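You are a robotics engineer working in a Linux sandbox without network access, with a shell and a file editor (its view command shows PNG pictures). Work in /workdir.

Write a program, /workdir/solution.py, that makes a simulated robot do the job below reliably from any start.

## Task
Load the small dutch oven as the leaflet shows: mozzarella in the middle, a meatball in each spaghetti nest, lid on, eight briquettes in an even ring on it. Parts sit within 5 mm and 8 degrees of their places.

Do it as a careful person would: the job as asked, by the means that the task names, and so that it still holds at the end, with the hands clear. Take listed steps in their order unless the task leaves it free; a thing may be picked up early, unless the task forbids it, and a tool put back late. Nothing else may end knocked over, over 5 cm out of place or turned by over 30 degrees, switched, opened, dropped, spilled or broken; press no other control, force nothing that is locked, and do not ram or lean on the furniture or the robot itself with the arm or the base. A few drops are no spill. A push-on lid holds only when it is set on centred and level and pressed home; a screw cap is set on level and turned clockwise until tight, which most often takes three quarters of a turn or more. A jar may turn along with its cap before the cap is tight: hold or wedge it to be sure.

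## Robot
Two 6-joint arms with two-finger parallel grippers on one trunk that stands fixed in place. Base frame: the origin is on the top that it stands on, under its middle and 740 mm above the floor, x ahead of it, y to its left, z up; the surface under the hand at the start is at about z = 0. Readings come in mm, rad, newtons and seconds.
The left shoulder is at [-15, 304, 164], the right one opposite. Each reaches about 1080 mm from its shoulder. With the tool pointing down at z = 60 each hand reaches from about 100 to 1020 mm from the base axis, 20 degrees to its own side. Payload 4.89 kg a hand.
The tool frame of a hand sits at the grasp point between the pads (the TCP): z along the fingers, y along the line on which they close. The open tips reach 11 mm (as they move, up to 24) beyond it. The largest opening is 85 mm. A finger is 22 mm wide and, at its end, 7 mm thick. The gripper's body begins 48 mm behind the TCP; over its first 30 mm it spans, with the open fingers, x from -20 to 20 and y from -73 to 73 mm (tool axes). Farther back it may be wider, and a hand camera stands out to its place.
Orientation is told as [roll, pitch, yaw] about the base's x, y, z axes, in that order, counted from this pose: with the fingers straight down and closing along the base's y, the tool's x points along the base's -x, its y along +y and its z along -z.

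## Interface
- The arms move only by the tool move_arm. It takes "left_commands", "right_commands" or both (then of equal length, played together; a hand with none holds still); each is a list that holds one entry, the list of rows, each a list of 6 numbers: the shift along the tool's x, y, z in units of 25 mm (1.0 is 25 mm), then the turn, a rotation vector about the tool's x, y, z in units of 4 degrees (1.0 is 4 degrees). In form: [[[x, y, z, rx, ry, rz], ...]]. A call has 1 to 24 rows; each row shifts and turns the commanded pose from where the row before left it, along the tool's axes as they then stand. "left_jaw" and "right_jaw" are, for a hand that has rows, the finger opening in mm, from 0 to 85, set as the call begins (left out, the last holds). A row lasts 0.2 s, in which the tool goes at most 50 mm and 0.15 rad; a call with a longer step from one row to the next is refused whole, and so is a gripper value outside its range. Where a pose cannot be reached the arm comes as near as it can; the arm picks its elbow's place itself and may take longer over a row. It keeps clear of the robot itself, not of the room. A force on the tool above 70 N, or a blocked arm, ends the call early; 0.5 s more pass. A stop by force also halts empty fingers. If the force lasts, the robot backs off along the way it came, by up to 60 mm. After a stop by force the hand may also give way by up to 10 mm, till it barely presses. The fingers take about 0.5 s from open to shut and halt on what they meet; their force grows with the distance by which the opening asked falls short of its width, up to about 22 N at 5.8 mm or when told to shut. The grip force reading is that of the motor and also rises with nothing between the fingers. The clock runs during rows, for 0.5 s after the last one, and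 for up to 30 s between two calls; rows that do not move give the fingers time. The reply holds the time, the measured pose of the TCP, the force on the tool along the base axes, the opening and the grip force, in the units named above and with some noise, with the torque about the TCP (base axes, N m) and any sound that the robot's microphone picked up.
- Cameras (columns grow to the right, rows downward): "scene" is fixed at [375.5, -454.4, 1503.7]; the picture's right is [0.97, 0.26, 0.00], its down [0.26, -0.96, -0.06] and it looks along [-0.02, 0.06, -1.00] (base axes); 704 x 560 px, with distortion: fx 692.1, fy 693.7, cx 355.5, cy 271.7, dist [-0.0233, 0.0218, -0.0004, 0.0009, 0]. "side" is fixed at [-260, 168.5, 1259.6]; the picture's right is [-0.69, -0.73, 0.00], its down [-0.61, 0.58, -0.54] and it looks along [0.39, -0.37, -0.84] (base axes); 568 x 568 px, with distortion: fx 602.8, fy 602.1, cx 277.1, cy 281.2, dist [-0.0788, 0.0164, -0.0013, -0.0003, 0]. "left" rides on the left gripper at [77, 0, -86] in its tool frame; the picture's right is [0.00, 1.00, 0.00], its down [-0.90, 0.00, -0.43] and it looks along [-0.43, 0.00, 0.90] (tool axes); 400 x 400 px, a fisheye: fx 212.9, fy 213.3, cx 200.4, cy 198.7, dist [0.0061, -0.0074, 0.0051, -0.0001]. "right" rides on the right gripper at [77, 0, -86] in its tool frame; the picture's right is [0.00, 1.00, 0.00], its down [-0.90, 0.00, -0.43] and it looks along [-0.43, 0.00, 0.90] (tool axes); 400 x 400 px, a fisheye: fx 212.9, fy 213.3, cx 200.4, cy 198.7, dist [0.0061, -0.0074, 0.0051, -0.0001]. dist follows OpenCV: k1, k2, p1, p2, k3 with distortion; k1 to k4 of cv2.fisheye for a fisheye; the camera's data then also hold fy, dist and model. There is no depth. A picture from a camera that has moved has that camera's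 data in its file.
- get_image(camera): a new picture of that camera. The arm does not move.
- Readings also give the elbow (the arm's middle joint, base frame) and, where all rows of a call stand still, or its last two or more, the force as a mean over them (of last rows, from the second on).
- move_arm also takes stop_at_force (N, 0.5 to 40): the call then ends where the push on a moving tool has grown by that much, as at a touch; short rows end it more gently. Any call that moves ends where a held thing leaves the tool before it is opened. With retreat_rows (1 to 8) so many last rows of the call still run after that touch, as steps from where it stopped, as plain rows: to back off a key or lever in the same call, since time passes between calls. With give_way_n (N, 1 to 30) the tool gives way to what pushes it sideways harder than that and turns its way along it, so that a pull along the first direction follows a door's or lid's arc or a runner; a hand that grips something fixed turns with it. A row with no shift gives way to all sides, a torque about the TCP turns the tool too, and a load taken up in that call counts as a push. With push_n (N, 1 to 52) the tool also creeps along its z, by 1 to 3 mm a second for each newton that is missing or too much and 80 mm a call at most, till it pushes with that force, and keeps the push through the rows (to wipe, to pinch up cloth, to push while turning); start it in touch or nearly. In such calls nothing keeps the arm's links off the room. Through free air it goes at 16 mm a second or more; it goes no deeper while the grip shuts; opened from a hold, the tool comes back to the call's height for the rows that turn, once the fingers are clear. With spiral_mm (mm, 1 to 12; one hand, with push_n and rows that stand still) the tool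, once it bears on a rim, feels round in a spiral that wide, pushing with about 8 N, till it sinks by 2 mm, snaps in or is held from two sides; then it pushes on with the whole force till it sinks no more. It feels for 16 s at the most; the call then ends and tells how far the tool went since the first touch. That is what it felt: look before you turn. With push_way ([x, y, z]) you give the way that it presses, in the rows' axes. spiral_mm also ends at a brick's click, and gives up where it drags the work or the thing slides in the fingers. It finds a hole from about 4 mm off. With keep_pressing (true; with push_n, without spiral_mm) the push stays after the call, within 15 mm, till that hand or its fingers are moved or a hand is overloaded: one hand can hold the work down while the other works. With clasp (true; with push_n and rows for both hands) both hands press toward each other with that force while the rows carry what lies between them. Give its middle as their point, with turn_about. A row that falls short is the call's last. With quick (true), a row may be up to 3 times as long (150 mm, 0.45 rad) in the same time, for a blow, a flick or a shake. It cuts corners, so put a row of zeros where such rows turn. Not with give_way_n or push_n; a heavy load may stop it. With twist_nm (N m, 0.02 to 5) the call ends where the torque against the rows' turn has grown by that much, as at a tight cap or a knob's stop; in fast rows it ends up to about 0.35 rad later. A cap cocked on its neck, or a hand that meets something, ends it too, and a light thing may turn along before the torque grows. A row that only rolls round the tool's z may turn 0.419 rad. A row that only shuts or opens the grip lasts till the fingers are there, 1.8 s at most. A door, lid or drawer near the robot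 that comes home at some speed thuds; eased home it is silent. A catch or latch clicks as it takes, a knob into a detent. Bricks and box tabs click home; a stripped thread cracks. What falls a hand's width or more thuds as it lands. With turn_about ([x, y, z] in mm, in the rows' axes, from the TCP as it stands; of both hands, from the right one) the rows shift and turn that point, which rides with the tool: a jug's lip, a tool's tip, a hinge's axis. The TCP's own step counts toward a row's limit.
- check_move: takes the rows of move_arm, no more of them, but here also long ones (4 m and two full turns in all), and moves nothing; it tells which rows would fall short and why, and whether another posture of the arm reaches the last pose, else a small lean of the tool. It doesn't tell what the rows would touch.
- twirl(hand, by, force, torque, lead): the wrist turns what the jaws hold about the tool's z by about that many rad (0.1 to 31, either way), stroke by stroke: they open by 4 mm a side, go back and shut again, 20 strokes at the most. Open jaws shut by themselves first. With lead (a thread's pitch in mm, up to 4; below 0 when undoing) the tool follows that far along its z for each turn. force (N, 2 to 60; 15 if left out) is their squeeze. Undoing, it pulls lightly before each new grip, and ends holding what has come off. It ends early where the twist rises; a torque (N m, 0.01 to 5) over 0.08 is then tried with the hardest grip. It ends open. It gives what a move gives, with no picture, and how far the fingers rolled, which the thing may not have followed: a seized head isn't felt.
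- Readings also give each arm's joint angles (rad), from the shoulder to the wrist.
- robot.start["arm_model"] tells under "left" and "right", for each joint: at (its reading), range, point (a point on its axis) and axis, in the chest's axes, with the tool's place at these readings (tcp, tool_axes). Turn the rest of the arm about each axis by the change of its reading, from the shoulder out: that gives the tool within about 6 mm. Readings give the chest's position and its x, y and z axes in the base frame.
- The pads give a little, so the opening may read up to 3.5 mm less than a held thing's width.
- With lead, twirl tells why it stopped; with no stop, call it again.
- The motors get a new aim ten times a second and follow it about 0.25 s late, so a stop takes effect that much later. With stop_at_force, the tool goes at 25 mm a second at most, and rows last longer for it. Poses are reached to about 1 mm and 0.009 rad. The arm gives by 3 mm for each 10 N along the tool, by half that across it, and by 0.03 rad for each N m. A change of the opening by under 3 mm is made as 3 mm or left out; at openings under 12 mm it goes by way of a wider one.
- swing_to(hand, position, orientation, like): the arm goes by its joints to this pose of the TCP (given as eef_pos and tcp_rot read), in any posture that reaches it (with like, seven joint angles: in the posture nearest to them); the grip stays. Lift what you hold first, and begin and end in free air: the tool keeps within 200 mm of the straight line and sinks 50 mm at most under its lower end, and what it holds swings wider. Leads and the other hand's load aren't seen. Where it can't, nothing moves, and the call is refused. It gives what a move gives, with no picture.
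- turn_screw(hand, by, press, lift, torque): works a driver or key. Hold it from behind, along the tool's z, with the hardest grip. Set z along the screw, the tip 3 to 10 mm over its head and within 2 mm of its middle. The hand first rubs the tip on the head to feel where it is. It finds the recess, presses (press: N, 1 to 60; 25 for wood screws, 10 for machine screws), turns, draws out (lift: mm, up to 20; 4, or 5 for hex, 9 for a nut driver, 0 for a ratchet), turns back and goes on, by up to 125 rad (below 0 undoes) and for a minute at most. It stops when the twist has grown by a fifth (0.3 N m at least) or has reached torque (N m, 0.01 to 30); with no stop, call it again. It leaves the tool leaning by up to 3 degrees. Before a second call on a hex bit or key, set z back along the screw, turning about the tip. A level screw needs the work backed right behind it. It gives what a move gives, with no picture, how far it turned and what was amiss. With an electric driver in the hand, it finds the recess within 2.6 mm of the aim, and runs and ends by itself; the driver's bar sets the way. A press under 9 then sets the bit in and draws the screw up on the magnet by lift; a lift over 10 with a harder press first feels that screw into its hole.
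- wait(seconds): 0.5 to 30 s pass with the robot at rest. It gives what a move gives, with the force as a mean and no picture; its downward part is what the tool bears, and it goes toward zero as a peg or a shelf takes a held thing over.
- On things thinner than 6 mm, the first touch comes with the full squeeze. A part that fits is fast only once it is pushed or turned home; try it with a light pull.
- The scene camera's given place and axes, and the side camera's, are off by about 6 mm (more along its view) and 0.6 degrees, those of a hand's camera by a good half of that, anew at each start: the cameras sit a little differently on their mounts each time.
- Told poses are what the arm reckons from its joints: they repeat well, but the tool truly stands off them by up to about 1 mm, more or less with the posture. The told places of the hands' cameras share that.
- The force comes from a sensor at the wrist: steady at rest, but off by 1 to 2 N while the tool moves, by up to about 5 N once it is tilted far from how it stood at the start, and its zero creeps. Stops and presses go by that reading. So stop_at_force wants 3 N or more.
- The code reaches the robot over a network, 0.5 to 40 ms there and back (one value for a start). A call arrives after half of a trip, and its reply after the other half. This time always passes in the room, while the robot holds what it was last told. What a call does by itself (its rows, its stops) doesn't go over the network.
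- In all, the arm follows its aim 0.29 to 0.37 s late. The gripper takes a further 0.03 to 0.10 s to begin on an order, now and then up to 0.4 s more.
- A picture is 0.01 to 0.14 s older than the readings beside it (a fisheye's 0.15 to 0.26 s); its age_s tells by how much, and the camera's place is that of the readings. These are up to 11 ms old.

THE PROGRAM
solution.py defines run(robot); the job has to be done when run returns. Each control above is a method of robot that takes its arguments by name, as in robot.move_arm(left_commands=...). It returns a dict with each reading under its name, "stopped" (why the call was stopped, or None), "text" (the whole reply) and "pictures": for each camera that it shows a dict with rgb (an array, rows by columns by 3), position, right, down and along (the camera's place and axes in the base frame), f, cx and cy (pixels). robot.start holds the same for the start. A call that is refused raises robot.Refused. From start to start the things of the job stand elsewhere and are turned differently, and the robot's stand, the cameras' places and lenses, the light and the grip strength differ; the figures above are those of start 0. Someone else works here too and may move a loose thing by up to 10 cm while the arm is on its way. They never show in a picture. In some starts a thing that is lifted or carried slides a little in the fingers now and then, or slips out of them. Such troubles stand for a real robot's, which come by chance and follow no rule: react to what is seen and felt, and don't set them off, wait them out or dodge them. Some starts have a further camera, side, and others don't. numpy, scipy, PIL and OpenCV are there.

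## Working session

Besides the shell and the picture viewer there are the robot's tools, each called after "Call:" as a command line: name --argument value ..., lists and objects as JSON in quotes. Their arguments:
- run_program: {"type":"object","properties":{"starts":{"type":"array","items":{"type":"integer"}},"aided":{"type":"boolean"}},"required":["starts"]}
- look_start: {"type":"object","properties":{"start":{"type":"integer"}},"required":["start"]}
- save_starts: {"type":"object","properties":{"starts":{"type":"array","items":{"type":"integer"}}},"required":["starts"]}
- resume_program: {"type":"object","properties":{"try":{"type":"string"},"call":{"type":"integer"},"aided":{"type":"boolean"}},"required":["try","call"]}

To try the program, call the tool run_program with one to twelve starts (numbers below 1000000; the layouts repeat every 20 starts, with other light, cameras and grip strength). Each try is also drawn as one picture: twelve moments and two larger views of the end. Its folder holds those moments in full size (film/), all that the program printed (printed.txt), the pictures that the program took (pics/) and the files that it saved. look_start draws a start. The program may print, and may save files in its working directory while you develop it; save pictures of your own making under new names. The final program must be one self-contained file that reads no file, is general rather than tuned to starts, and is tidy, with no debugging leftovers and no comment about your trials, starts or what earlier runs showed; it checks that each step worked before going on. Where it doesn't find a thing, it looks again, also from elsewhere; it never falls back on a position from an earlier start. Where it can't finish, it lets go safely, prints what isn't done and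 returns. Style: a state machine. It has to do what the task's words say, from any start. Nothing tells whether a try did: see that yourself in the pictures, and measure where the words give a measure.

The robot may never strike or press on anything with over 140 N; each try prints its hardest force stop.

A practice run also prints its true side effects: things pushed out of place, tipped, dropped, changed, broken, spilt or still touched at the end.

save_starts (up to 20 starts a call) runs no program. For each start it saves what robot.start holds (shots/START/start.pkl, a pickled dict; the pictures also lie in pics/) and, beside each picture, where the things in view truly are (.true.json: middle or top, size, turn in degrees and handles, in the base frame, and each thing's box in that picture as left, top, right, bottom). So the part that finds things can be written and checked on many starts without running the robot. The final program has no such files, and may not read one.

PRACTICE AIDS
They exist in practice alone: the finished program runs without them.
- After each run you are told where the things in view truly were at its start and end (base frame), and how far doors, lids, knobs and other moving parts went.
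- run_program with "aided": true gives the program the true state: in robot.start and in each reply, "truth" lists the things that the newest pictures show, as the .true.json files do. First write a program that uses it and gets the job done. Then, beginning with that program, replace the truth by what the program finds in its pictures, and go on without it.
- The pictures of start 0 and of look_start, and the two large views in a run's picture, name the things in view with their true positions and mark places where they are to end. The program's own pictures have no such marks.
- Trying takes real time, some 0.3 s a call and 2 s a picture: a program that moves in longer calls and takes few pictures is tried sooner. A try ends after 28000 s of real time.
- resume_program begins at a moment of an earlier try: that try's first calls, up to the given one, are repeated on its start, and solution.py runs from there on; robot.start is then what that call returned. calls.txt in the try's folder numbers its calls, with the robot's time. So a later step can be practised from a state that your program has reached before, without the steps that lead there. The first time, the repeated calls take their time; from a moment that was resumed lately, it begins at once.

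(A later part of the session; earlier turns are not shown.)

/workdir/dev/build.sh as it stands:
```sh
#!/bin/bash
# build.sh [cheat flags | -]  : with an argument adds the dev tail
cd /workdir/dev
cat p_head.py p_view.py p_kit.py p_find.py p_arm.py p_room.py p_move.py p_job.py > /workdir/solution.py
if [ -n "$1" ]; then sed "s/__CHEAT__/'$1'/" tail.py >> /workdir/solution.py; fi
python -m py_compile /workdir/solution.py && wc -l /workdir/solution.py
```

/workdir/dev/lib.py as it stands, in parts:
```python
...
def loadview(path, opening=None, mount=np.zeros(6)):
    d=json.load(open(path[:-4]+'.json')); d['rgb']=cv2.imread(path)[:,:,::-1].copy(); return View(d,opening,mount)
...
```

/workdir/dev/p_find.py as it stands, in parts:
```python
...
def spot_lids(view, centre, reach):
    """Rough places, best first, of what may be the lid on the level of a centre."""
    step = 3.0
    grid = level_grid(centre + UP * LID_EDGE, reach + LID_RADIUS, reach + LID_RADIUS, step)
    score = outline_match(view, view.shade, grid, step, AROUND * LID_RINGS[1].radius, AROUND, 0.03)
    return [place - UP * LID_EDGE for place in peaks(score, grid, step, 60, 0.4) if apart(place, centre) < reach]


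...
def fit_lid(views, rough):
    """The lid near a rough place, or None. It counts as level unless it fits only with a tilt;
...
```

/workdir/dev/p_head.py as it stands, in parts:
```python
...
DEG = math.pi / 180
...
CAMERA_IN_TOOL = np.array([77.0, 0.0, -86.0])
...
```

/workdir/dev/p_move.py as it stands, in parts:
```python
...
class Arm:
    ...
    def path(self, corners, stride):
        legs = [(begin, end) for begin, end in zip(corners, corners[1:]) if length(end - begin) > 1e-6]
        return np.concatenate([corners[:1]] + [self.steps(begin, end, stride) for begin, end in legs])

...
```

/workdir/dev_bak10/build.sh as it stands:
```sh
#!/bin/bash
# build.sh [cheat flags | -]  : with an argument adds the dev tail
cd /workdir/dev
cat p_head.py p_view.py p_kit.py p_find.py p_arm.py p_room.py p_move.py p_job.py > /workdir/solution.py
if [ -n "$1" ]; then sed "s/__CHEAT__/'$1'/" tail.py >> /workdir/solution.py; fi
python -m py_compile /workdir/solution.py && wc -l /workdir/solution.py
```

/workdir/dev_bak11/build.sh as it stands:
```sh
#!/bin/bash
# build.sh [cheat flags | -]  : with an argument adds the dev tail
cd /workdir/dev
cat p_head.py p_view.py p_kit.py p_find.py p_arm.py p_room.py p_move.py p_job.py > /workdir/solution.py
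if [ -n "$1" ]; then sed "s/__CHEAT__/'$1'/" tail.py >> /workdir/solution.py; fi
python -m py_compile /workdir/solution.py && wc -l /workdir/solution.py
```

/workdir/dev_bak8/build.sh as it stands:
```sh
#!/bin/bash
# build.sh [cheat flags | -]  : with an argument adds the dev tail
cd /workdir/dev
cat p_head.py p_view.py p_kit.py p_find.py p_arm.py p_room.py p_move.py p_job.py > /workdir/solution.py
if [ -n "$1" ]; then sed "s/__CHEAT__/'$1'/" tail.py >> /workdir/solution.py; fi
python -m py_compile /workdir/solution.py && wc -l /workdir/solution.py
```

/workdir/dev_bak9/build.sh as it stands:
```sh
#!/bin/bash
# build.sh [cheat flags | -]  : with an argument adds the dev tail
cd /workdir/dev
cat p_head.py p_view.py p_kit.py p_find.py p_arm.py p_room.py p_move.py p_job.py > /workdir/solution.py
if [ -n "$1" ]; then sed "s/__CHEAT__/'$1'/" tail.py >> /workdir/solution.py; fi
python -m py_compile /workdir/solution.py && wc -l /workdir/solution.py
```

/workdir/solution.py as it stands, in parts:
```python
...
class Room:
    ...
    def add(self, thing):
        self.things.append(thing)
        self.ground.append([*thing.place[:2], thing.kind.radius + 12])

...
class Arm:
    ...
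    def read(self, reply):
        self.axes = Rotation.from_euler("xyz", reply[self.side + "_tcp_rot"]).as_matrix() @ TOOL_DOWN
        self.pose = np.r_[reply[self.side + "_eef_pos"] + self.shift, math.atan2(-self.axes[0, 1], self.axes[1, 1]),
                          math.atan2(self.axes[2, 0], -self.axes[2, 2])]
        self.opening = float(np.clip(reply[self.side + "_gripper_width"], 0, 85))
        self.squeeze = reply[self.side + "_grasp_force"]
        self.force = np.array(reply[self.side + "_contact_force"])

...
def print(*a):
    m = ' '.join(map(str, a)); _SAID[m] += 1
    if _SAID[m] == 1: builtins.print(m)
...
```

Call:
run_program --starts '[134,142]' --aided true

```text
start 134: the program ran to its end; ended at 931 s after 544 calls; force stops 0; side effects: none; picture: runs/055_start134/film.png
truly, at the start (base frame, mm): small oven lid middle [236.0, -800.0, 26.0], turned 38.0 degrees; mozzarella piece middle [144.0, -148.0, 15.0], turned 120.0 degrees; spaghetti nest middle [209.0, -120.0, 17.0], turned -60.0 degrees; frozen meatball middle [173.0, -200.0, 18.0], turned -60.0 degrees; spaghetti nest middle [249.0, -191.0, 17.0], turned 10.0 degrees; frozen meatball middle [203.0, -252.0, 18.0], turned 40.0 degrees; spaghetti nest middle [290.0, -263.0, 17.0], turned 80.0 degrees; frozen meatball middle [233.0, -304.0, 18.0], turned 140.0 degrees; quick-light briquette middle [465.0, -102.0, 17.0], turned -94.0 degrees; quick-light briquette middle [459.0, -169.0, 17.0], turned -90.0 degrees; quick-light briquette middle [453.0, -237.0, 17.0], turned -97.0 degrees; quick-light briquette middle [447.0, -305.0, 17.0], turned -100.0 degrees; quick-light briquette middle [533.0, -108.0, 17.0], turned -102.0 degrees; quick-light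 briquette middle [527.0, -175.0, 17.0], turned -101.0 degrees; quick-light briquette middle [521.0, -243.0, 17.0], turned -96.0 degrees; quick-light briquette middle [515.0, -311.0, 17.0], turned -102.0 degrees
truly, at the end (base frame, mm): small oven lid middle [327.0, -500.0, 124.0], turned 90.0 degrees; mozzarella piece middle [327.0, -501.0, 44.0], turned 30.0 degrees; spaghetti nest middle [300.0, -544.0, 46.0], turned 38.0 degrees; frozen meatball middle [299.0, -545.0, 58.0], turned -106.0 degrees; spaghetti nest middle [300.0, -456.0, 46.0], turned -40.0 degrees; frozen meatball middle [378.0, -498.0, 58.0], turned -18.0 degrees; spaghetti nest middle [380.0, -500.0, 46.0], turned -173.0 degrees; frozen meatball middle [299.0, -455.0, 58.0], turned 95.0 degrees; quick-light briquette middle [377.0, -449.0, 123.0], turned 135.0 degrees; quick-light briquette middle [327.0, -430.0, 123.0], turned 0.0 degrees; quick-light briquette middle [275.0, -452.0, 123.0], turned -45.0 degrees; quick-light briquette middle [278.0, -549.0, 123.0], turned 45.0 degrees; quick-light briquette middle [256.0, -502.0, 123.0], turned -90.0 degrees; quick-light briquette middle [399.0, -500.0, 123.0], turned -90.0 degrees; quick-light briquette middle [377.0, -551.0, 123.0], turned -135.0 degrees; quick-light briquette middle [329.0, -570.0, 123.0], turned 91.0 degrees
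place: there is no free way for the right arm
The oven is loaded.
time 931 calls 544 pics 91 cpu 63 snags 2 retries {0: 2, 1: 2, 4: 2, 8: 2} repeats [2]

start 142: the program ran to its end; ended at 888 s after 533 calls; force stops 0; side effects: none; picture: runs/055_start142/film.png
truly, at the start (base frame, mm): small oven lid middle [259.0, -828.0, 26.0], turned 150.0 degrees; mozzarella piece middle [225.0, -105.0, 15.0], turned 74.0 degrees; spaghetti nest middle [290.0, -132.0, 17.0], turned -106.0 degrees; frozen meatball middle [208.0, -163.0, 18.0], turned -106.0 degrees; spaghetti nest middle [268.0, -211.0, 17.0], turned -36.0 degrees; frozen meatball middle [192.0, -221.0, 18.0], turned -6.0 degrees; spaghetti nest middle [246.0, -290.0, 17.0], turned 34.0 degrees; frozen meatball middle [176.0, -279.0, 18.0], turned 94.0 degrees; quick-light briquette middle [439.0, -105.0, 17.0], turned -96.0 degrees; quick-light briquette middle [431.0, -173.0, 17.0], turned -92.0 degrees; quick-light briquette middle [422.0, -240.0, 17.0], turned -99.0 degrees; quick-light briquette middle [413.0, -307.0, 17.0], turned -102.0 degrees; quick-light briquette middle [507.0, -114.0, 17.0], turned -104.0 degrees; quick-light briquette middle [498.0, -181.0, 17.0], turned -103.0 degrees; quick-light briquette middle [489.0, -249.0, 17.0], turned -98.0 degrees; quick-light briquette middle [481.0, -316.0, 17.0], turned -104.0 degrees
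truly, at the end (base frame, mm): small oven lid middle [325.0, -500.0, 124.0], turned -89.0 degrees; mozzarella piece middle [327.0, -500.0, 44.0], turned -30.0 degrees; spaghetti nest middle [300.0, -546.0, 46.0], turned -150.0 degrees; frozen meatball middle [299.0, -454.0, 58.0], turned -152.0 degrees; spaghetti nest middle [378.0, -500.0, 46.0], turned -112.0 degrees; frozen meatball middle [377.0, -498.0, 58.0], turned -66.0 degrees; spaghetti nest middle [299.0, -454.0, 46.0], turned -69.0 degrees; frozen meatball middle [300.0, -547.0, 58.0], turned 20.0 degrees; quick-light briquette middle [253.0, -501.0, 123.0], turned -90.0 degrees; quick-light briquette middle [325.0, -429.0, 123.0], turned -180.0 degrees; quick-light briquette middle [276.0, -450.0, 123.0], turned -45.0 degrees; quick-light briquette middle [275.0, -551.0, 123.0], turned -135.0 degrees; quick-light briquette middle [376.0, -449.0, 123.0], turned 135.0 degrees; quick-light briquette middle [397.0, -500.0, 123.0], turned -90.0 degrees; quick-light briquette middle [376.0, -549.0, 123.0], turned -135.0 degrees; quick-light briquette middle [326.0, -571.0, 123.0], turned -180.0 degrees
place: there is no free way for the right arm
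The oven is loaded.
time 888 calls 533 pics 89 cpu 57 snags 1 retries {0: 2, 1: 2, 4: 2, 8: 2} repeats []
```

```bash
cd /workdir/runs; for s in 134 142; do echo == $s; grep -E "NOOK|SNAG|^PICK|^   thing|GHOST" 055_start$s/trace.txt | grep -A5 NOOK | cut -c1-120 | grep -v '^--'; done
```

```text
== 134
   NOOK mozzarella
   SNAG there is no free way for the right arm
   thing [ 146.8 -149.2    4. ] q0.93 err [ 1.8 -1.2 -0. ]
PICK t=113 call=75 right mozzarella
   thing [ 146.8 -149.     4.8] q0.93 err [ 1.8 -1.   0.8]
   thing [ 290.  -262.2    4. ] q1.00 err [-0.   0.8  0. ]
   NOOK nest
   thing [ 336.5 -351.7    4. ] q1.00 err [ 1.5 -0.7  4. ]
PICK t=234 call=152 right nest
   thing [ 336.2 -351.7    3.6] q1.00 err [ 1.2 -0.7  3.6]
   thing [ 249.3 -190.3    4. ] q0.97 err [0.3 0.7 0. ]
PICK t=294 call=177 right nest
   NOOK meatball
   thing [ 204.8 -252.     4. ] q1.00 err [ 1.8 -0.   0. ]
PICK t=422 call=247 right meatball
   thing [ 204.9 -252.1    4.5] q1.00 err [ 1.9 -0.1  0.5]
   thing [ 234.4 -304.5    4. ] q1.00 err [ 1.4 -0.5  0. ]
PICK t=459 call=269 right meatball
   NOOK briquette
   SNAG there is no free way for the right arm
   thing [ 449.4 -304.5    4. ] q0.98 err [1.4 0.5 0. ] y-1
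PICK t=607 call=362 right briquette
   thing [ 449.2 -304.4    4.9] q0.98 err [1.2 0.6 0.9] y-1
   thing [ 532.6 -106.8    4. ] q1.00 err [-0.4  1.2  0. ] y1
== 142
   NOOK mozzarella
   thing [ 267.1 -625.1    4. ] q1.00 err [ 1.1 -1.1  4. ]
PICK t=119 call=74 right mozzarella
   thing [ 267.  -624.9    0.1] q1.00 err [ 1.  -0.9  0.1]
   thing [ 268.  -210.3    4. ] q1.00 err [0.  0.7 0. ]
PICK t=184 call=117 right nest
   NOOK nest
   thing [ 398.  -379.2    4. ] q1.00 err [0.  0.8 4. ]
PICK t=231 call=144 right nest
   thing [ 397.9 -379.6    3.3] q1.00 err [-0.1  0.4  3.3]
   thing [ 246.1 -289.7    4. ] q1.00 err [0.1 0.3 0. ]
PICK t=268 call=166 right nest
   NOOK meatball
   thing [ 193.1 -220.9    4. ] q1.00 err [ 1.1  0.1 -0. ]
PICK t=400 call=239 right meatball
   thing [ 193.  -220.8    4.7] q1.00 err [1.  0.2 0.7]
   thing [ 419.  -420.2    4. ] q1.00 err [-0.  -0.2  4. ]
PICK t=439 call=261 right meatball
   NOOK briquette
   SNAG there is no free way for the right arm
   thing [ 414.5 -307.5    4. ] q0.95 err [ 0.5 -0.5  0. ] y0
PICK t=588 call=355 right briquette
   thing [ 414.3 -307.5    4.5] q0.95 err [ 0.3 -0.5  0.5] y0
   thing [ 439.7 -105.6    4. ] q0.99 err [ 0.7 -0.6  0. ] y-1
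```

```bash
cd /workdir/dev; ./build.sh; awk 'length>120{print FILENAME": "FNR}' ../solution.py; grep -nE "truth|open\(|pickle|DEV|TODO|start [0-9]|trial|debug" ../solution.py; python - <<'E'
import ast,re
s=open('/workdir/solution.py').read(); t=ast.parse(s)
names=set()
for n in ast.walk(t):
    if isinstance(n,(ast.FunctionDef,ast.ClassDef)): names.add(n.name)
    if isinstance(n,ast.Name) and isinstance(n.ctx,ast.Store) and n.id.isupper(): names.add(n.id)
    if isinstance(n,ast.alias): names.add(n.asname or n.name)
print([n for n in names if len(re.findall(r'\b'+n+r'\b',s))<2])
E
cp ../solution.py ../solution_056.py
```

```text
1660 /workdir/solution.py
['approach', 'drag', 'inspect', 'survey', 'pick', 'finish', 'recover']
```

Call:
run_program --starts '[144,145,146,147,148,149,150,151,152,153]'

```text
start 144: the program ran to its end; ended at 711 s after 426 calls; force stops 0; side effects: none; picture: runs/056_start144/film.png
truly, at the start (base frame, mm): small oven lid middle [316.0, -404.0, 26.0], turned -39.0 degrees; mozzarella piece middle [138.0, 273.0, 15.0], turned 114.0 degrees; spaghetti nest middle [205.0, 294.0, 17.0], turned -66.0 degrees; frozen meatball middle [162.0, 218.0, 18.0], turned -66.0 degrees; spaghetti nest middle [238.0, 219.0, 17.0], turned 4.0 degrees; frozen meatball middle [187.0, 163.0, 18.0], turned 34.0 degrees; spaghetti nest middle [272.0, 144.0, 17.0], turned 74.0 degrees; frozen meatball middle [211.0, 108.0, 18.0], turned 134.0 degrees; quick-light briquette middle [438.0, 321.0, 17.0], turned -91.0 degrees; quick-light briquette middle [436.0, 253.0, 17.0], turned -87.0 degrees; quick-light briquette middle [434.0, 185.0, 17.0], turned -94.0 degrees; quick-light briquette middle [431.0, 117.0, 17.0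], turned -97.0 degrees; quick-light briquette middle [506.0, 318.0, 17.0], turned -99.0 degrees; quick-light briquette middle [504.0, 250.0, 17.0], turned -98.0 degrees; quick-light briquette middle [502.0, 182.0, 17.0], turned -93.0 degrees; quick-light briquette middle [499.0, 114.0, 17.0], turned -99.0 degrees
truly, at the end (base frame, mm): small oven lid middle [326.0, -101.0, 124.0], turned 90.0 degrees; mozzarella piece middle [326.0, -100.0, 44.0], turned 114.0 degrees; spaghetti nest middle [300.0, -147.0, 46.0], turned 38.0 degrees; frozen meatball middle [299.0, -146.0, 58.0], turned -19.0 degrees; spaghetti nest middle [299.0, -54.0, 46.0], turned 4.0 degrees; frozen meatball middle [298.0, -54.0, 58.0], turned 47.0 degrees; spaghetti nest middle [377.0, -100.0, 46.0], turned 164.0 degrees; frozen meatball middle [378.0, -101.0, 58.0], turned 135.0 degrees; quick-light briquette middle [399.0, -99.0, 123.0], turned 0.0 degrees; quick-light briquette middle [375.0, -152.0, 123.0], turned 45.0 degrees; quick-light briquette middle [325.0, -171.0, 123.0], turned 180.0 degrees; quick-light briquette middle [254.0, -100.0, 123.0], turned -90.0 degrees; quick-light briquette middle [377.0, -49.0, 123.0], turned 45.0 degrees; quick-light briquette middle [325.0, -29.0, 123.0], turned 90.0 degrees; quick-light briquette middle [274.0, -50.0, 123.0], turned -135.0 degrees; quick-light briquette middle [276.0, -151.0, 123.0], turned -45.0 degrees
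The oven is loaded.

start 145: the program ran to its end; ended at 798 s after 456 calls; force stops 0; side effects: none; picture: runs/056_start145/film.png
truly, at the start (base frame, mm): small oven lid middle [268.0, -320.0, 26.0], turned -87.0 degrees; mozzarella piece middle [220.0, 406.0, 15.0], turned 77.0 degrees; spaghetti nest middle [286.0, 382.0, 17.0], turned -103.0 degrees; frozen meatball middle [206.0, 347.0, 18.0], turned -103.0 degrees; spaghetti nest middle [267.0, 302.0, 17.0], turned -33.0 degrees; frozen meatball middle [192.0, 289.0, 18.0], turned -3.0 degrees; spaghetti nest middle [249.0, 222.0, 17.0], turned 37.0 degrees; frozen meatball middle [179.0, 230.0, 18.0], turned 97.0 degrees; quick-light briquette middle [441.0, 418.0, 17.0], turned -93.0 degrees; quick-light briquette middle [437.0, 351.0, 17.0], turned -88.0 degrees; quick-light briquette middle [432.0, 283.0, 17.0], turned -95.0 degrees; quick-light briquette middle [428.0, 215.0, 17.0], turned -98.0 degrees; quick-light briquette middle [509.0, 414.0, 17.0], turned -100.0 degrees; quick-light briquette middle [505.0, 346.0, 17.0], turned -100.0 degrees; quick-light briquette middle [500.0, 278.0, 17.0], turned -95.0 degrees; quick-light briquette middle [496.0, 211.0, 17.0], turned -100.0 degrees
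truly, at the end (base frame, mm): small oven lid middle [327.0, -1.0, 124.0], turned -90.0 degrees; mozzarella piece middle [324.0, 0.0, 44.0], turned 33.0 degrees; spaghetti nest middle [300.0, -47.0, 46.0], turned -28.0 degrees; frozen meatball middle [298.0, -45.0, 58.0], turned -58.0 degrees; spaghetti nest middle [299.0, 45.0, 46.0], turned -63.0 degrees; frozen meatball middle [381.0, 0.0, 58.0], turned 51.0 degrees; spaghetti nest middle [379.0, -1.0, 46.0], turned -113.0 degrees; frozen meatball middle [300.0, 45.0, 57.0], turned 115.0 degrees; quick-light briquette middle [327.0, 71.0, 123.0], turned 0.0 degrees; quick-light briquette middle [376.0, -52.0, 123.0], turned 45.0 degrees; quick-light briquette middle [327.0, -72.0, 123.0], turned 0.0 degrees; quick-light briquette middle [275.0, -51.0, 123.0], turned 45.0 degrees; quick-light briquette middle [377.0, 50.0, 123.0], turned -134.0 degrees; quick-light briquette middle [396.0, 0.0, 123.0], turned 90.0 degrees; quick-light briquette middle [276.0, 51.0, 123.0], turned -135.0 degrees; quick-light briquette middle [254.0, 0.0, 123.0], turned -89.0 degrees
pick: the meatball isn't where it was
The oven is loaded.

start 146: the program ran to its end; ended at 747 s after 449 calls; force stops 0; side effects: none; picture: runs/056_start146/film.png
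truly, at the start (base frame, mm): small oven lid middle [236.0, -814.0, 26.0], turned 116.0 degrees; mozzarella piece middle [167.0, -115.0, 15.0], turned 106.0 degrees; spaghetti nest middle [237.0, -104.0, 17.0], turned -74.0 degrees; frozen meatball middle [184.0, -173.0, 18.0], turned -74.0 degrees; spaghetti nest middle [259.0, -183.0, 17.0], turned -4.0 degrees; frozen meatball middle [200.0, -231.0, 18.0], turned 26.0 degrees; spaghetti nest middle [281.0, -262.0, 17.0], turned 66.0 degrees; frozen meatball middle [216.0, -288.0, 18.0], turned 126.0 degrees; quick-light briquette middle [418.0, -85.0, 17.0], turned -89.0 degrees; quick-light briquette middle [418.0, -153.0, 17.0], turned -85.0 degrees; quick-light briquette middle [418.0, -221.0, 17.0], turned -92.0 degrees; quick-light briquette middle [417.0, -289.0, 17.0], turned -95.0 degrees; quick-light briquette middle [486.0, -85.0, 17.0], turned -97.0 degrees; quick-light briquette middle [486.0, -153.0, 17.0], turned -96.0 degrees; quick-light briquette middle [486.0, -221.0, 17.0], turned -91.0 degrees; quick-light briquette middle [485.0, -289.0, 17.0], turned -97.0 degrees
truly, at the end (base frame, mm): small oven lid middle [324.0, -499.0, 124.0], turned 90.0 degrees; mozzarella piece middle [327.0, -499.0, 44.0], turned 16.0 degrees; spaghetti nest middle [298.0, -545.0, 46.0], turned 35.0 degrees; frozen meatball middle [377.0, -500.0, 58.0], turned -151.0 degrees; spaghetti nest middle [301.0, -454.0, 46.0], turned -49.0 degrees; frozen meatball middle [298.0, -453.0, 58.0], turned -19.0 degrees; spaghetti nest middle [378.0, -500.0, 46.0], turned 22.0 degrees; frozen meatball middle [299.0, -546.0, 58.0], turned 67.0 degrees; quick-light briquette middle [397.0, -499.0, 123.0], turned -90.0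 degrees; quick-light briquette middle [376.0, -548.0, 123.0], turned -135.0 degrees; quick-light briquette middle [274.0, -450.0, 123.0], turned -44.0 degrees; quick-light briquette middle [325.0, -569.0, 123.0], turned -180.0 degrees; quick-light briquette middle [375.0, -447.0, 123.0], turned 135.0 degrees; quick-light briquette middle [326.0, -427.0, 123.0], turned 90.0 degrees; quick-light briquette middle [254.0, -500.0, 123.0], turned 90.0 degrees; quick-light briquette middle [276.0, -549.0, 123.0], turned -135.0 degrees
place: stopped in row 6 (right hand): the held thing left the tool; the commanded pose is now the measured one
The oven is loaded.

start 147: the program ran to its end; ended at 700 s after 413 calls; force stops 0; side effects: none; picture: runs/056_start147/film.png
truly, at the start (base frame, mm): small oven lid middle [261.0, -602.0, 26.0], turned 69.0 degrees; mozzarella piece middle [202.0, 62.0, 15.0], turned 105.0 degrees; spaghetti nest middle [272.0, 73.0, 17.0], turned -75.0 degrees; frozen meatball middle [217.0, 4.0, 18.0], turned -75.0 degrees; spaghetti nest middle [293.0, -7.0, 17.0], turned -5.0 degrees; frozen meatball middle [233.0, -54.0, 18.0], turned 25.0 degrees; spaghetti nest middle [314.0, -86.0, 17.0], turned 65.0 degrees; frozen meatball middle [248.0, -112.0, 18.0], turned 125.0 degrees; quick-light briquette middle [440.0, 92.0, 17.0], turned -76.0 degrees; quick-light briquette middle [455.0, 26.0, 17.0], turned -72.0 degrees; quick-light briquette middle [470.0, -40.0, 17.0], turned -79.0 degrees; quick-light briquette middle [485.0, -107.0, 17.0], turned -82.0 degrees; quick-light briquette middle [507.0, 107.0, 17.0], turned -84.0 degrees; quick-light briquette middle [522.0, 41.0, 17.0], turned -83.0 degrees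; quick-light briquette middle [536.0, -25.0, 17.0], turned -78.0 degrees; quick-light briquette middle [551.0, -92.0, 17.0], turned -84.0 degrees
truly, at the end (base frame, mm): small oven lid middle [325.0, -299.0, 124.0], turned 90.0 degrees; mozzarella piece middle [325.0, -301.0, 44.0], turned 44.0 degrees; spaghetti nest middle [299.0, -344.0, 46.0], turned 150.0 degrees; frozen meatball middle [377.0, -299.0, 58.0], turned -137.0 degrees; spaghetti nest middle [299.0, -254.0, 46.0], turned -34.0 degrees; frozen meatball middle [298.0, -253.0, 58.0], turned -22.0 degrees; spaghetti nest middle [377.0, -299.0, 46.0], turned -57.0 degrees; frozen meatball middle [299.0, -345.0, 58.0], turned 64.0 degrees; quick-light briquette middle [396.0, -299.0, 123.0], turned -90.0 degrees; quick-light briquette middle [275.0, -248.0, 123.0], turned -136.0 degrees; quick-light briquette middle [325.0, -371.0, 123.0], turned 0.0 degrees; quick-light briquette middle [254.0, -299.0, 123.0], turned 90.0 degrees; quick-light briquette middle [375.0, -248.0, 123.0], turned -135.0 degrees; quick-light briquette middle [325.0, -227.0, 123.0], turned -1.0 degrees; quick-light briquette middle [375.0, -350.0, 123.0], turned -136.0 degrees; quick-light briquette middle [273.0, -349.0, 123.0], turned 135.0 degrees
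The oven is loaded.

start 148: the program ran to its end; ended at 761 s after 437 calls; force stops 0; side effects: none; picture: runs/056_start148/film.png
truly, at the start (base frame, mm): small oven lid middle [219.0, -809.0, 26.0], turned 97.0 degrees; mozzarella piece middle [231.0, -93.0, 15.0], turned 88.0 degrees; spaghetti nest middle [301.0, -104.0, 17.0], turned -92.0 degrees; frozen meatball middle [229.0, -153.0, 18.0], turned -92.0 degrees; spaghetti nest middle [298.0, -186.0, 17.0], turned -22.0 degrees; frozen meatball middle [227.0, -213.0, 18.0], turned 8.0 degrees; spaghetti nest middle [294.0, -268.0, 17.0], turned 48.0 degrees; frozen meatball middle [224.0, -273.0, 18.0], turned 108.0 degrees; quick-light briquette middle [496.0, -118.0, 17.0], turned -88.0 degrees; quick-light briquette middle [497.0, -186.0, 17.0], turned -84.0 degrees; quick-light briquette middle [498.0, -254.0, 17.0], turned -91.0 degrees; quick-light briquette middle [499.0, -322.0, 17.0], turned -94.0 degrees; quick-light briquette middle [564.0, -117.0, 17.0], turned -96.0 degrees; quick-light briquette middle [565.0, -185.0, 17.0], turned -95.0 degrees; quick-light briquette middle [566.0, -253.0, 17.0], turned -90.0 degrees; quick-light briquette middle [567.0, -321.0, 17.0], turned -96.0 degrees
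truly, at the end (base frame, mm): small oven lid middle [326.0, -500.0, 124.0], turned 90.0 degrees; mozzarella piece middle [325.0, -501.0, 44.0], turned 28.0 degrees; spaghetti nest middle [299.0, -546.0, 46.0], turned 133.0 degrees; frozen meatball middle [376.0, -500.0, 58.0], turned -168.0 degrees; spaghetti nest middle [299.0, -457.0, 46.0], turned -39.0 degrees; frozen meatball middle [298.0, -456.0, 58.0], turned -54.0 degrees; spaghetti nest middle [376.0, -500.0, 46.0], turned 18.0 degrees; frozen meatball middle [295.0, -546.0, 58.0], turned 16.0 degrees; quick-light briquette middle [396.0, -499.0, 123.0], turned -90.0 degrees; quick-light briquette middle [325.0, -427.0, 123.0], turned 90.0 degrees; quick-light briquette middle [273.0, -450.0, 123.0], turned -135.0 degrees; quick-light briquette middle [325.0, -570.0, 123.0], turned -180.0 degrees; quick-light briquette middle [377.0, -450.0, 123.0], turned -135.0 degrees; quick-light briquette middle [254.0, -498.0, 123.0], turned 2.0 degrees; quick-light briquette middle [275.0, -552.0, 123.0], turned -135.0 degrees; quick-light briquette middle [375.0, -550.0, 123.0], turned -135.0 degrees
place: stopped in row 4 (right hand): the held thing left the tool; the commanded pose is now the measured one
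The oven is loaded.

start 149: the program ran to its end; ended at 748 s after 441 calls; force stops 0; side effects: none; picture: runs/056_start149/film.png
truly, at the start (base frame, mm): small oven lid middle [286.0, -589.0, 26.0], turned 145.0 degrees; mozzarella piece middle [113.0, 114.0, 15.0], turned 107.0 degrees; spaghetti nest middle [182.0, 126.0, 17.0], turned -73.0 degrees; frozen meatball middle [130.0, 56.0, 18.0], turned -73.0 degrees; spaghetti nest middle [206.0, 48.0, 17.0], turned -3.0 degrees; frozen meatball middle [148.0, -1.0, 18.0], turned 27.0 degrees; spaghetti nest middle [230.0, -31.0, 17.0], turned 67.0 degrees; frozen meatball middle [165.0, -59.0, 18.0], turned 127.0 degrees; quick-light briquette middle [357.0, 138.0, 17.0], turned -90.0 degrees; quick-light briquette middle [357.0, 70.0, 17.0], turned -85.0 degrees; quick-light briquette middle [356.0, 2.0, 17.0], turned -93.0 degrees; quick-light briquette middle [355.0, -66.0, 17.0], turned -95.0 degrees; quick-light briquette middle [425.0, 137.0, 17.0], turned -97.0 degrees; quick-light briquette middle [425.0, 69.0, 17.0], turned -97.0 degrees; quick-light briquette middle [424.0, 1.0, 17.0], turned -92.0 degrees; quick-light briquette middle [423.0, -67.0, 17.0], turned -97.0 degrees
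truly, at the end (base frame, mm): small oven lid middle [276.0, -250.0, 124.0], turned 90.0 degrees; mozzarella piece middle [275.0, -251.0, 44.0], turned 166.0 degrees; spaghetti nest middle [250.0, -295.0, 46.0], turned 1.0 degrees; frozen meatball middle [250.0, -294.0, 58.0], turned 3.0 degrees; spaghetti nest middle [249.0, -205.0, 46.0], turned 12.0 degrees; frozen meatball middle [328.0, -250.0, 58.0], turned -63.0 degrees; spaghetti nest middle [328.0, -250.0, 46.0], turned -24.0 degrees; frozen meatball middle [249.0, -205.0, 58.0], turned 96.0 degrees; quick-light briquette middle [275.0, -322.0, 123.0], turned -89.0 degrees; quick-light briquette middle [275.0, -179.0, 123.0], turned 0.0 degrees; quick-light briquette middle [224.0, -200.0, 123.0], turned -45.0 degrees; quick-light briquette middle [227.0, -302.0, 123.0], turned -44.0 degrees; quick-light briquette middle [327.0, -200.0, 123.0], turned -45.0 degrees; quick-light briquette middle [347.0, -250.0, 123.0], turned -90.0 degrees; quick-light briquette middle [326.0, -300.0, 123.0], turned 45.0 degrees; quick-light briquette middle [205.0, -250.0, 123.0], turned 90.0 degrees
The oven is loaded.

start 150: the program ran to its end; ended at 723 s after 424 calls; force stops 0; side effects: none; picture: runs/056_start150/film.png
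truly, at the start (base frame, mm): small oven lid middle [337.0, -319.0, 26.0], turned -71.0 degrees; mozzarella piece middle [233.0, 396.0, 15.0], turned 79.0 degrees; spaghetti nest middle [300.0, 375.0, 17.0], turned -101.0 degrees; frozen meatball middle [221.0, 338.0, 18.0], turned -101.0 degrees; spaghetti nest middle [284.0, 294.0, 17.0], turned -31.0 degrees; frozen meatball middle [210.0, 279.0, 18.0], turned -1.0 degrees; spaghetti nest middle [268.0, 214.0, 17.0], turned 39.0 degrees; frozen meatball middle [198.0, 220.0, 18.0], turned 99.0 degrees; quick-light briquette middle [407.0, 405.0, 17.0], turned -81.0 degrees; quick-light briquette middle [416.0, 337.0, 17.0], turned -77.0 degrees; quick-light briquette middle [426.0, 270.0, 17.0], turned -84.0 degrees; quick-light briquette middle [435.0, 203.0, 17.0], turned -87.0 degrees; quick-light briquette middle [474.0, 414.0, 17.0], turned -89.0 degrees; quick-light briquette middle [484.0, 347.0, 17.0], turned -88.0 degrees; quick-light briquette middle [493.0, 279.0, 17.0], turned -83.0 degrees; quick-light briquette middle [503.0, 212.0, 17.0], turned -89.0 degrees
truly, at the end (base frame, mm): small oven lid middle [326.0, -1.0, 124.0], turned -90.0 degrees; mozzarella piece middle [325.0, -1.0, 44.0], turned 34.0 degrees; spaghetti nest middle [300.0, -47.0, 46.0], turned -26.0 degrees; frozen meatball middle [301.0, -49.0, 58.0], turned 32.0 degrees; spaghetti nest middle [301.0, 45.0, 46.0], turned -62.0 degrees; frozen meatball middle [299.0, 44.0, 58.0], turned -32.0 degrees; spaghetti nest middle [379.0, -1.0, 46.0], turned -81.0 degrees; frozen meatball middle [379.0, 0.0, 58.0], turned 128.0 degrees; quick-light briquette middle [399.0, -1.0, 123.0], turned -180.0 degrees; quick-light briquette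 middle [376.0, -50.0, 123.0], turned 135.0 degrees; quick-light briquette middle [255.0, -2.0, 123.0], turned -90.0 degrees; quick-light briquette middle [276.0, -51.0, 123.0], turned -135.0 degrees; quick-light briquette middle [376.0, 49.0, 123.0], turned -135.0 degrees; quick-light briquette middle [325.0, 70.0, 123.0], turned 180.0 degrees; quick-light briquette middle [276.0, 49.0, 123.0], turned -135.0 degrees; quick-light briquette middle [324.0, -71.0, 123.0], turned -90.0 degrees
The oven is loaded.

start 151: the program ran to its end; ended at 634 s after 354 calls; force stops 0; side effects: none; picture: runs/056_start151/film.png
truly, at the start (base frame, mm): small oven lid middle [226.0, -663.0, 26.0], turned 171.0 degrees; mozzarella piece middle [182.0, 16.0, 15.0], turned 95.0 degrees; spaghetti nest middle [252.0, 14.0, 17.0], turned -85.0 degrees; frozen meatball middle [187.0, -44.0, 18.0], turned -85.0 degrees; spaghetti nest middle [260.0, -68.0, 17.0], turned -15.0 degrees; frozen meatball middle [193.0, -104.0, 18.0], turned 15.0 degrees; spaghetti nest middle [267.0, -149.0, 17.0], turned 55.0 degrees; frozen meatball middle [198.0, -164.0, 18.0], turned 115.0 degrees; quick-light briquette middle [482.0, 57.0, 17.0], turned -103.0 degrees; quick-light briquette middle [466.0, -9.0, 17.0], turned -98.0 degrees; quick-light briquette middle [450.0, -75.0, 17.0], turned -105.0 degrees; quick-light briquette middle [434.0, -141.0, 17.0], turned -108.0 degrees; quick-light briquette middle [548.0, 41.0, 17.0], turned -110.0 degrees; quick-light briquette middle [532.0, -25.0, 17.0], turned -109.0 degrees; quick-light briquette middle [516.0, -91.0, 17.0], turned -104.0 degrees; quick-light briquette middle [501.0, -157.0, 17.0], turned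 -110.0 degrees
truly, at the end (base frame, mm): small oven lid middle [136.0, -687.0, 26.0], turned 171.0 degrees; mozzarella piece middle [325.0, -349.0, 44.0], turned 50.0 degrees; spaghetti nest middle [300.0, -396.0, 46.0], turned 158.0 degrees; frozen meatball middle [379.0, -349.0, 58.0], turned -144.0 degrees; spaghetti nest middle [298.0, -304.0, 46.0], turned -15.0 degrees; frozen meatball middle [298.0, -304.0, 58.0], turned -30.0 degrees; spaghetti nest middle [378.0, -349.0, 46.0], turned -34.0 degrees; frozen meatball middle [301.0, -395.0, 58.0], turned 105.0 degrees; quick-light briquette middle [482.0, 57.0, 17.0], turned -103.0 degrees; quick-light briquette middle [466.0, -9.0, 17.0], turned -98.0 degrees; quick-light briquette middle [450.0, -75.0, 17.0], turned -105.0 degrees; quick-light briquette middle [434.0, -141.0, 17.0], turned -108.0 degrees; quick-light briquette middle [548.0, 41.0, 17.0], turned -110.0 degrees; quick-light briquette middle [532.0, -25.0, 17.0], turned -109.0 degrees; quick-light briquette middle [516.0, -91.0, 17.0], turned -104.0 degrees; quick-light briquette middle [501.0, -157.0, 17.0], turned -110.0 degrees
pick: there is no free way for the right arm
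pick: there is no free way for the left arm
pick: there is no free way for the left arm
pick: there is no free way for the right arm
pick: there is no free way for the right arm
pick: there is no free way for the left arm
pick: there is no free way for the left arm
pick: there is no free way for the right arm
pick: there is no free way for the right arm
Not done: 1 x lid, 8 x briquette

start 152: the program ran to its end; ended at 671 s after 393 calls; force stops 0; side effects: none; picture: runs/056_start152/film.png
truly, at the start (base frame, mm): small oven lid middle [203.0, -803.0, 26.0], turned 158.0 degrees; mozzarella piece middle [168.0, -136.0, 15.0], turned 91.0 degrees; spaghetti nest middle [238.0, -142.0, 17.0], turned -89.0 degrees; frozen meatball middle [168.0, -195.0, 18.0], turned -89.0 degrees; spaghetti nest middle [239.0, -224.0, 17.0], turned -19.0 degrees; frozen meatball middle [169.0, -256.0, 18.0], turned 11.0 degrees; spaghetti nest middle [240.0, -306.0, 17.0], turned 51.0 degrees; frozen meatball middle [170.0, -315.0, 18.0], turned 111.0 degrees; quick-light briquette middle [415.0, -89.0, 17.0], turned -92.0 degrees; quick-light briquette middle [411.0, -156.0, 17.0], turned -88.0 degrees; quick-light briquette middle [407.0, -224.0, 17.0], turned -95.0 degrees; quick-light briquette middle [404.0, -292.0, 17.0], turned -98.0 degrees; quick-light briquette middle [483.0, -92.0, 17.0], turned -100.0 degrees; quick-light briquette middle [479.0, -160.0, 17.0], turned -99.0 degrees; quick-light briquette middle [475.0, -228.0, 17.0], turned -94.0 degrees; quick-light briquette middle [472.0, -296.0, 17.0], turned -100.0 degrees
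truly, at the end (base frame, mm): small oven lid middle [326.0, -499.0, 124.0], turned -90.0 degrees; mozzarella piece middle [325.0, -500.0, 44.0], turned 16.0 degrees; spaghetti nest middle [300.0, -545.0, 46.0], turned 121.0 degrees; frozen meatball middle [378.0, -500.0, 58.0], turned -167.0 degrees; spaghetti nest middle [378.0, -500.0, 46.0], turned -64.0 degrees; frozen meatball middle [297.0, -454.0, 58.0], turned -51.0 degrees; spaghetti nest middle [300.0, -454.0, 46.0], turned -35.0 degrees; frozen meatball middle [301.0, -545.0, 58.0], turned 52.0 degrees; quick-light briquette middle [397.0, -499.0, 123.0], turned -90.0 degrees; quick-light briquette middle [255.0, -501.0, 123.0], turned 90.0 degrees; quick-light briquette middle [276.0, -449.0, 123.0], turned -45.0 degrees; quick-light briquette middle [275.0, -550.0, 123.0], turned -135.0 degrees; quick-light briquette middle [376.0, -449.0, 123.0], turned 135.0 degrees; quick-light briquette middle [326.0, -428.0, 123.0], turned -180.0 degrees; quick-light briquette middle [377.0, -550.0, 123.0], turned -135.0 degrees; quick-light briquette middle [328.0, -570.0, 123.0], turned 180.0 degrees
The oven is loaded.

start 153: the program ran to its end; ended at 732 s after 432 calls; force stops 0; side effects: none; picture: runs/056_start153/film.png
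truly, at the start (base frame, mm): small oven lid middle [347.0, -392.0, 26.0], turned 15.0 degrees; mozzarella piece middle [175.0, 284.0, 15.0], turned 80.0 degrees; spaghetti nest middle [243.0, 263.0, 17.0], turned -100.0 degrees; frozen meatball middle [164.0, 225.0, 18.0], turned -100.0 degrees; spaghetti nest middle [228.0, 183.0, 17.0], turned -30.0 degrees; frozen meatball middle [154.0, 166.0, 18.0], turned 0.0 degrees; spaghetti nest middle [213.0, 102.0, 17.0], turned 40.0 degrees; frozen meatball middle [143.0, 107.0, 18.0], turned 100.0 degrees; quick-light briquette middle [463.0, 310.0, 17.0], turned -97.0 degrees; quick-light briquette middle [454.0, 242.0, 17.0], turned -93.0 degrees; quick-light briquette middle [444.0, 175.0, 17.0], turned -100.0 degrees; quick-light briquette middle [434.0, 108.0, 17.0], turned -103.0 degrees; quick-light briquette middle [531.0, 300.0, 17.0], turned -105.0 degrees; quick-light briquette middle [521.0, 233.0, 17.0], turned -104.0 degrees; quick-light briquette middle [511.0, 166.0, 17.0], turned -99.0 degrees; quick-light briquette middle [502.0, 98.0, 17.0], turned -105.0 degrees
truly, at the end (base frame, mm): small oven lid middle [325.0, -101.0, 124.0], turned 90.0 degrees; mozzarella piece middle [326.0, -100.0, 44.0], turned 64.0 degrees; spaghetti nest middle [299.0, -145.0, 46.0], turned 4.0 degrees; frozen meatball middle [299.0, -144.0, 58.0], turned -54.0 degrees; spaghetti nest middle [299.0, -55.0, 46.0], turned -76.0 degrees; frozen meatball middle [299.0, -54.0, 58.0], turned -15.0 degrees; spaghetti nest middle [377.0, -99.0, 46.0], turned 100.0 degrees; frozen meatball middle [378.0, -98.0, 58.0], turned 100.0 degrees; quick-light briquette middle [396.0, -99.0, 123.0], turned -90.0 degrees; quick-light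 briquette middle [376.0, -150.0, 123.0], turned 45.0 degrees; quick-light briquette middle [326.0, -171.0, 123.0], turned -90.0 degrees; quick-light briquette middle [254.0, -99.0, 123.0], turned 0.0 degrees; quick-light briquette middle [376.0, -49.0, 123.0], turned -45.0 degrees; quick-light briquette middle [324.0, -28.0, 123.0], turned 90.0 degrees; quick-light briquette middle [274.0, -50.0, 123.0], turned -134.0 degrees; quick-light briquette middle [274.0, -152.0, 123.0], turned -45.0 degrees
The oven is loaded.
```

View /workdir/runs/056_start151/film.png

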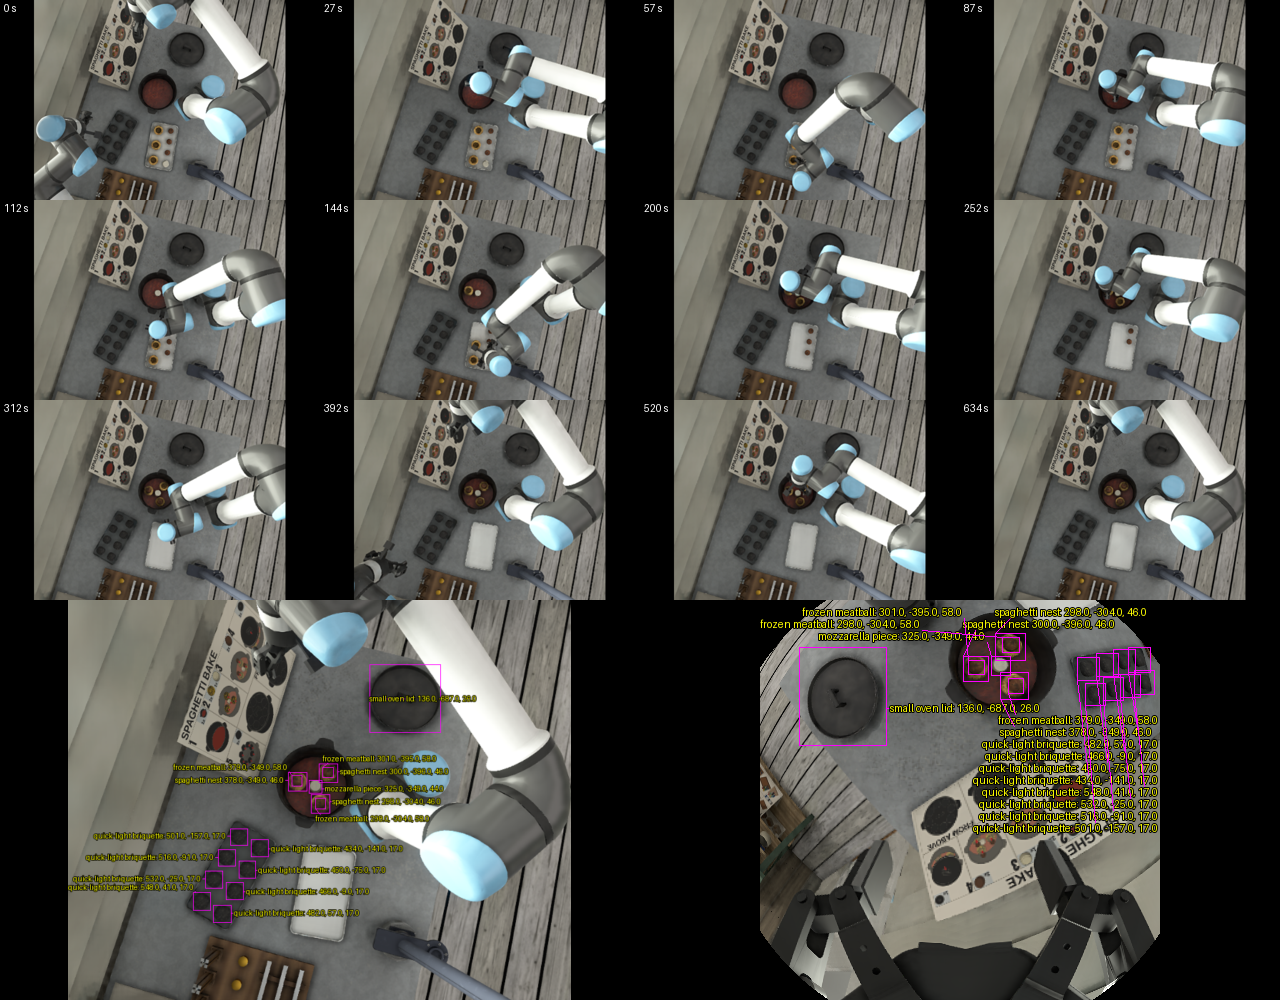

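```bash
cd /workdir/dev; cat > t79.py <<'E'
from lib import *
np.set_printoptions(precision=0, suppress=True, linewidth=220)
TILT=math.atan2(.43,.9); CAM=np.array([[0,-math.cos(TILT),-math.sin(TILT)],[1,0,0],[0,-math.sin(TILT),math.cos(TILT)]])
fs=sorted(f for f in glob.glob('/workdir/runs/056_start151/pics/*t.png') if '/000_' not in f)
for f in fs:
    v=loadview(f,85); R=v.axes@CAM.T; p=v.place-R@CAMERA_IN_TOOL
    if int(os.path.basename(f)[:3])>205 or p[1]<-500:
        L=[l for g in spot_lids(v,np.array([190,-670,0.]),120) if (l:=fit_lid([v],g))]
        print(os.path.basename(f),p,'yaw %.0f lean %.0f'%(math.atan2(-R[0,1],R[1,1])/DEG,math.atan2(R[2,0],-R[2,2])/DEG),[l.place for l in L[:1]])
print(pickle.load(open('rooms.pkl','rb'))[11][:3])
E
python t79.py | head -24;  python t79.py | tail -1
```

```text
207_right.png [ 380. -335.  147.] yaw 15 lean 13 []
210_right.png [ 247. -136.   94.] yaw 30 lean 14 []
214_right.png [ 201. -162.   75.] yaw 30 lean 7 []
222_right.png [ 304. -394.  168.] yaw 15 lean 7 [array([ 228., -660.,    2.])]
231_right.png [ 379. -335.  146.] yaw 15 lean 13 []
234_right.png [ 277. -573.  122.] yaw 60 lean 37 [array([ 226., -658.,    2.])]
246_right.png [ 347. -511.  139.] yaw 90 lean 25 [array([ 133., -683.,    4.])]
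249_right.png [ 450. -592.  212.] yaw 0 lean 25 [array([ 140., -684.,    2.])]
252_right.png [ 244. -580.  225.] yaw 45 lean 37 [array([ 137., -682.,    2.])]
261_right.png [ 298. -301.  147.] yaw 120 lean 13 []
269_left.png [ 325. -293.  308.] yaw 90 lean 13 [array([ 130., -693.,    0.])]
272_left.png [ 375. -336.  157.] yaw 15 lean 13 []
275_left.png [ 363. -239.  217.] yaw 45 lean 13 []
278_left.png [ 339. -365.  217.] yaw 75 lean 13 []
283_left.png [ 324. -377.  157.] yaw -90 lean 0 []
287_left.png [ 290. -532.  147.] yaw 45 lean 61 [array([ 134., -685.,    5.])]
298_left.png [ 296. -349.  156.] yaw 180 lean -0 []
303_left.png [ 229. -523.  190.] yaw 60 lean 49 [array([ 133., -687.,    4.])]
312_left.png [ 352. -302.  146.] yaw 60 lean 13 []
318_right.png [ 241. -580.  226.] yaw 45 lean 37 [array([ 137., -682.,    3.])]
327_right.png [ 352. -397.  147.] yaw -60 lean 13 []
330_right.png [ 241. -580.  226.] yaw 45 lean 37 [array([ 137., -682.,    0.])]
340_right.png [ 301. -364.  157.] yaw -150 lean -0 []
347_left.png [ 234. -523.  186.] yaw 60 lean 49 [array([ 133., -687.,    4.])]
(array([ 324., -350.,    0.]), array([ 500., -534.,    0.]), np.float64(0.0))
```

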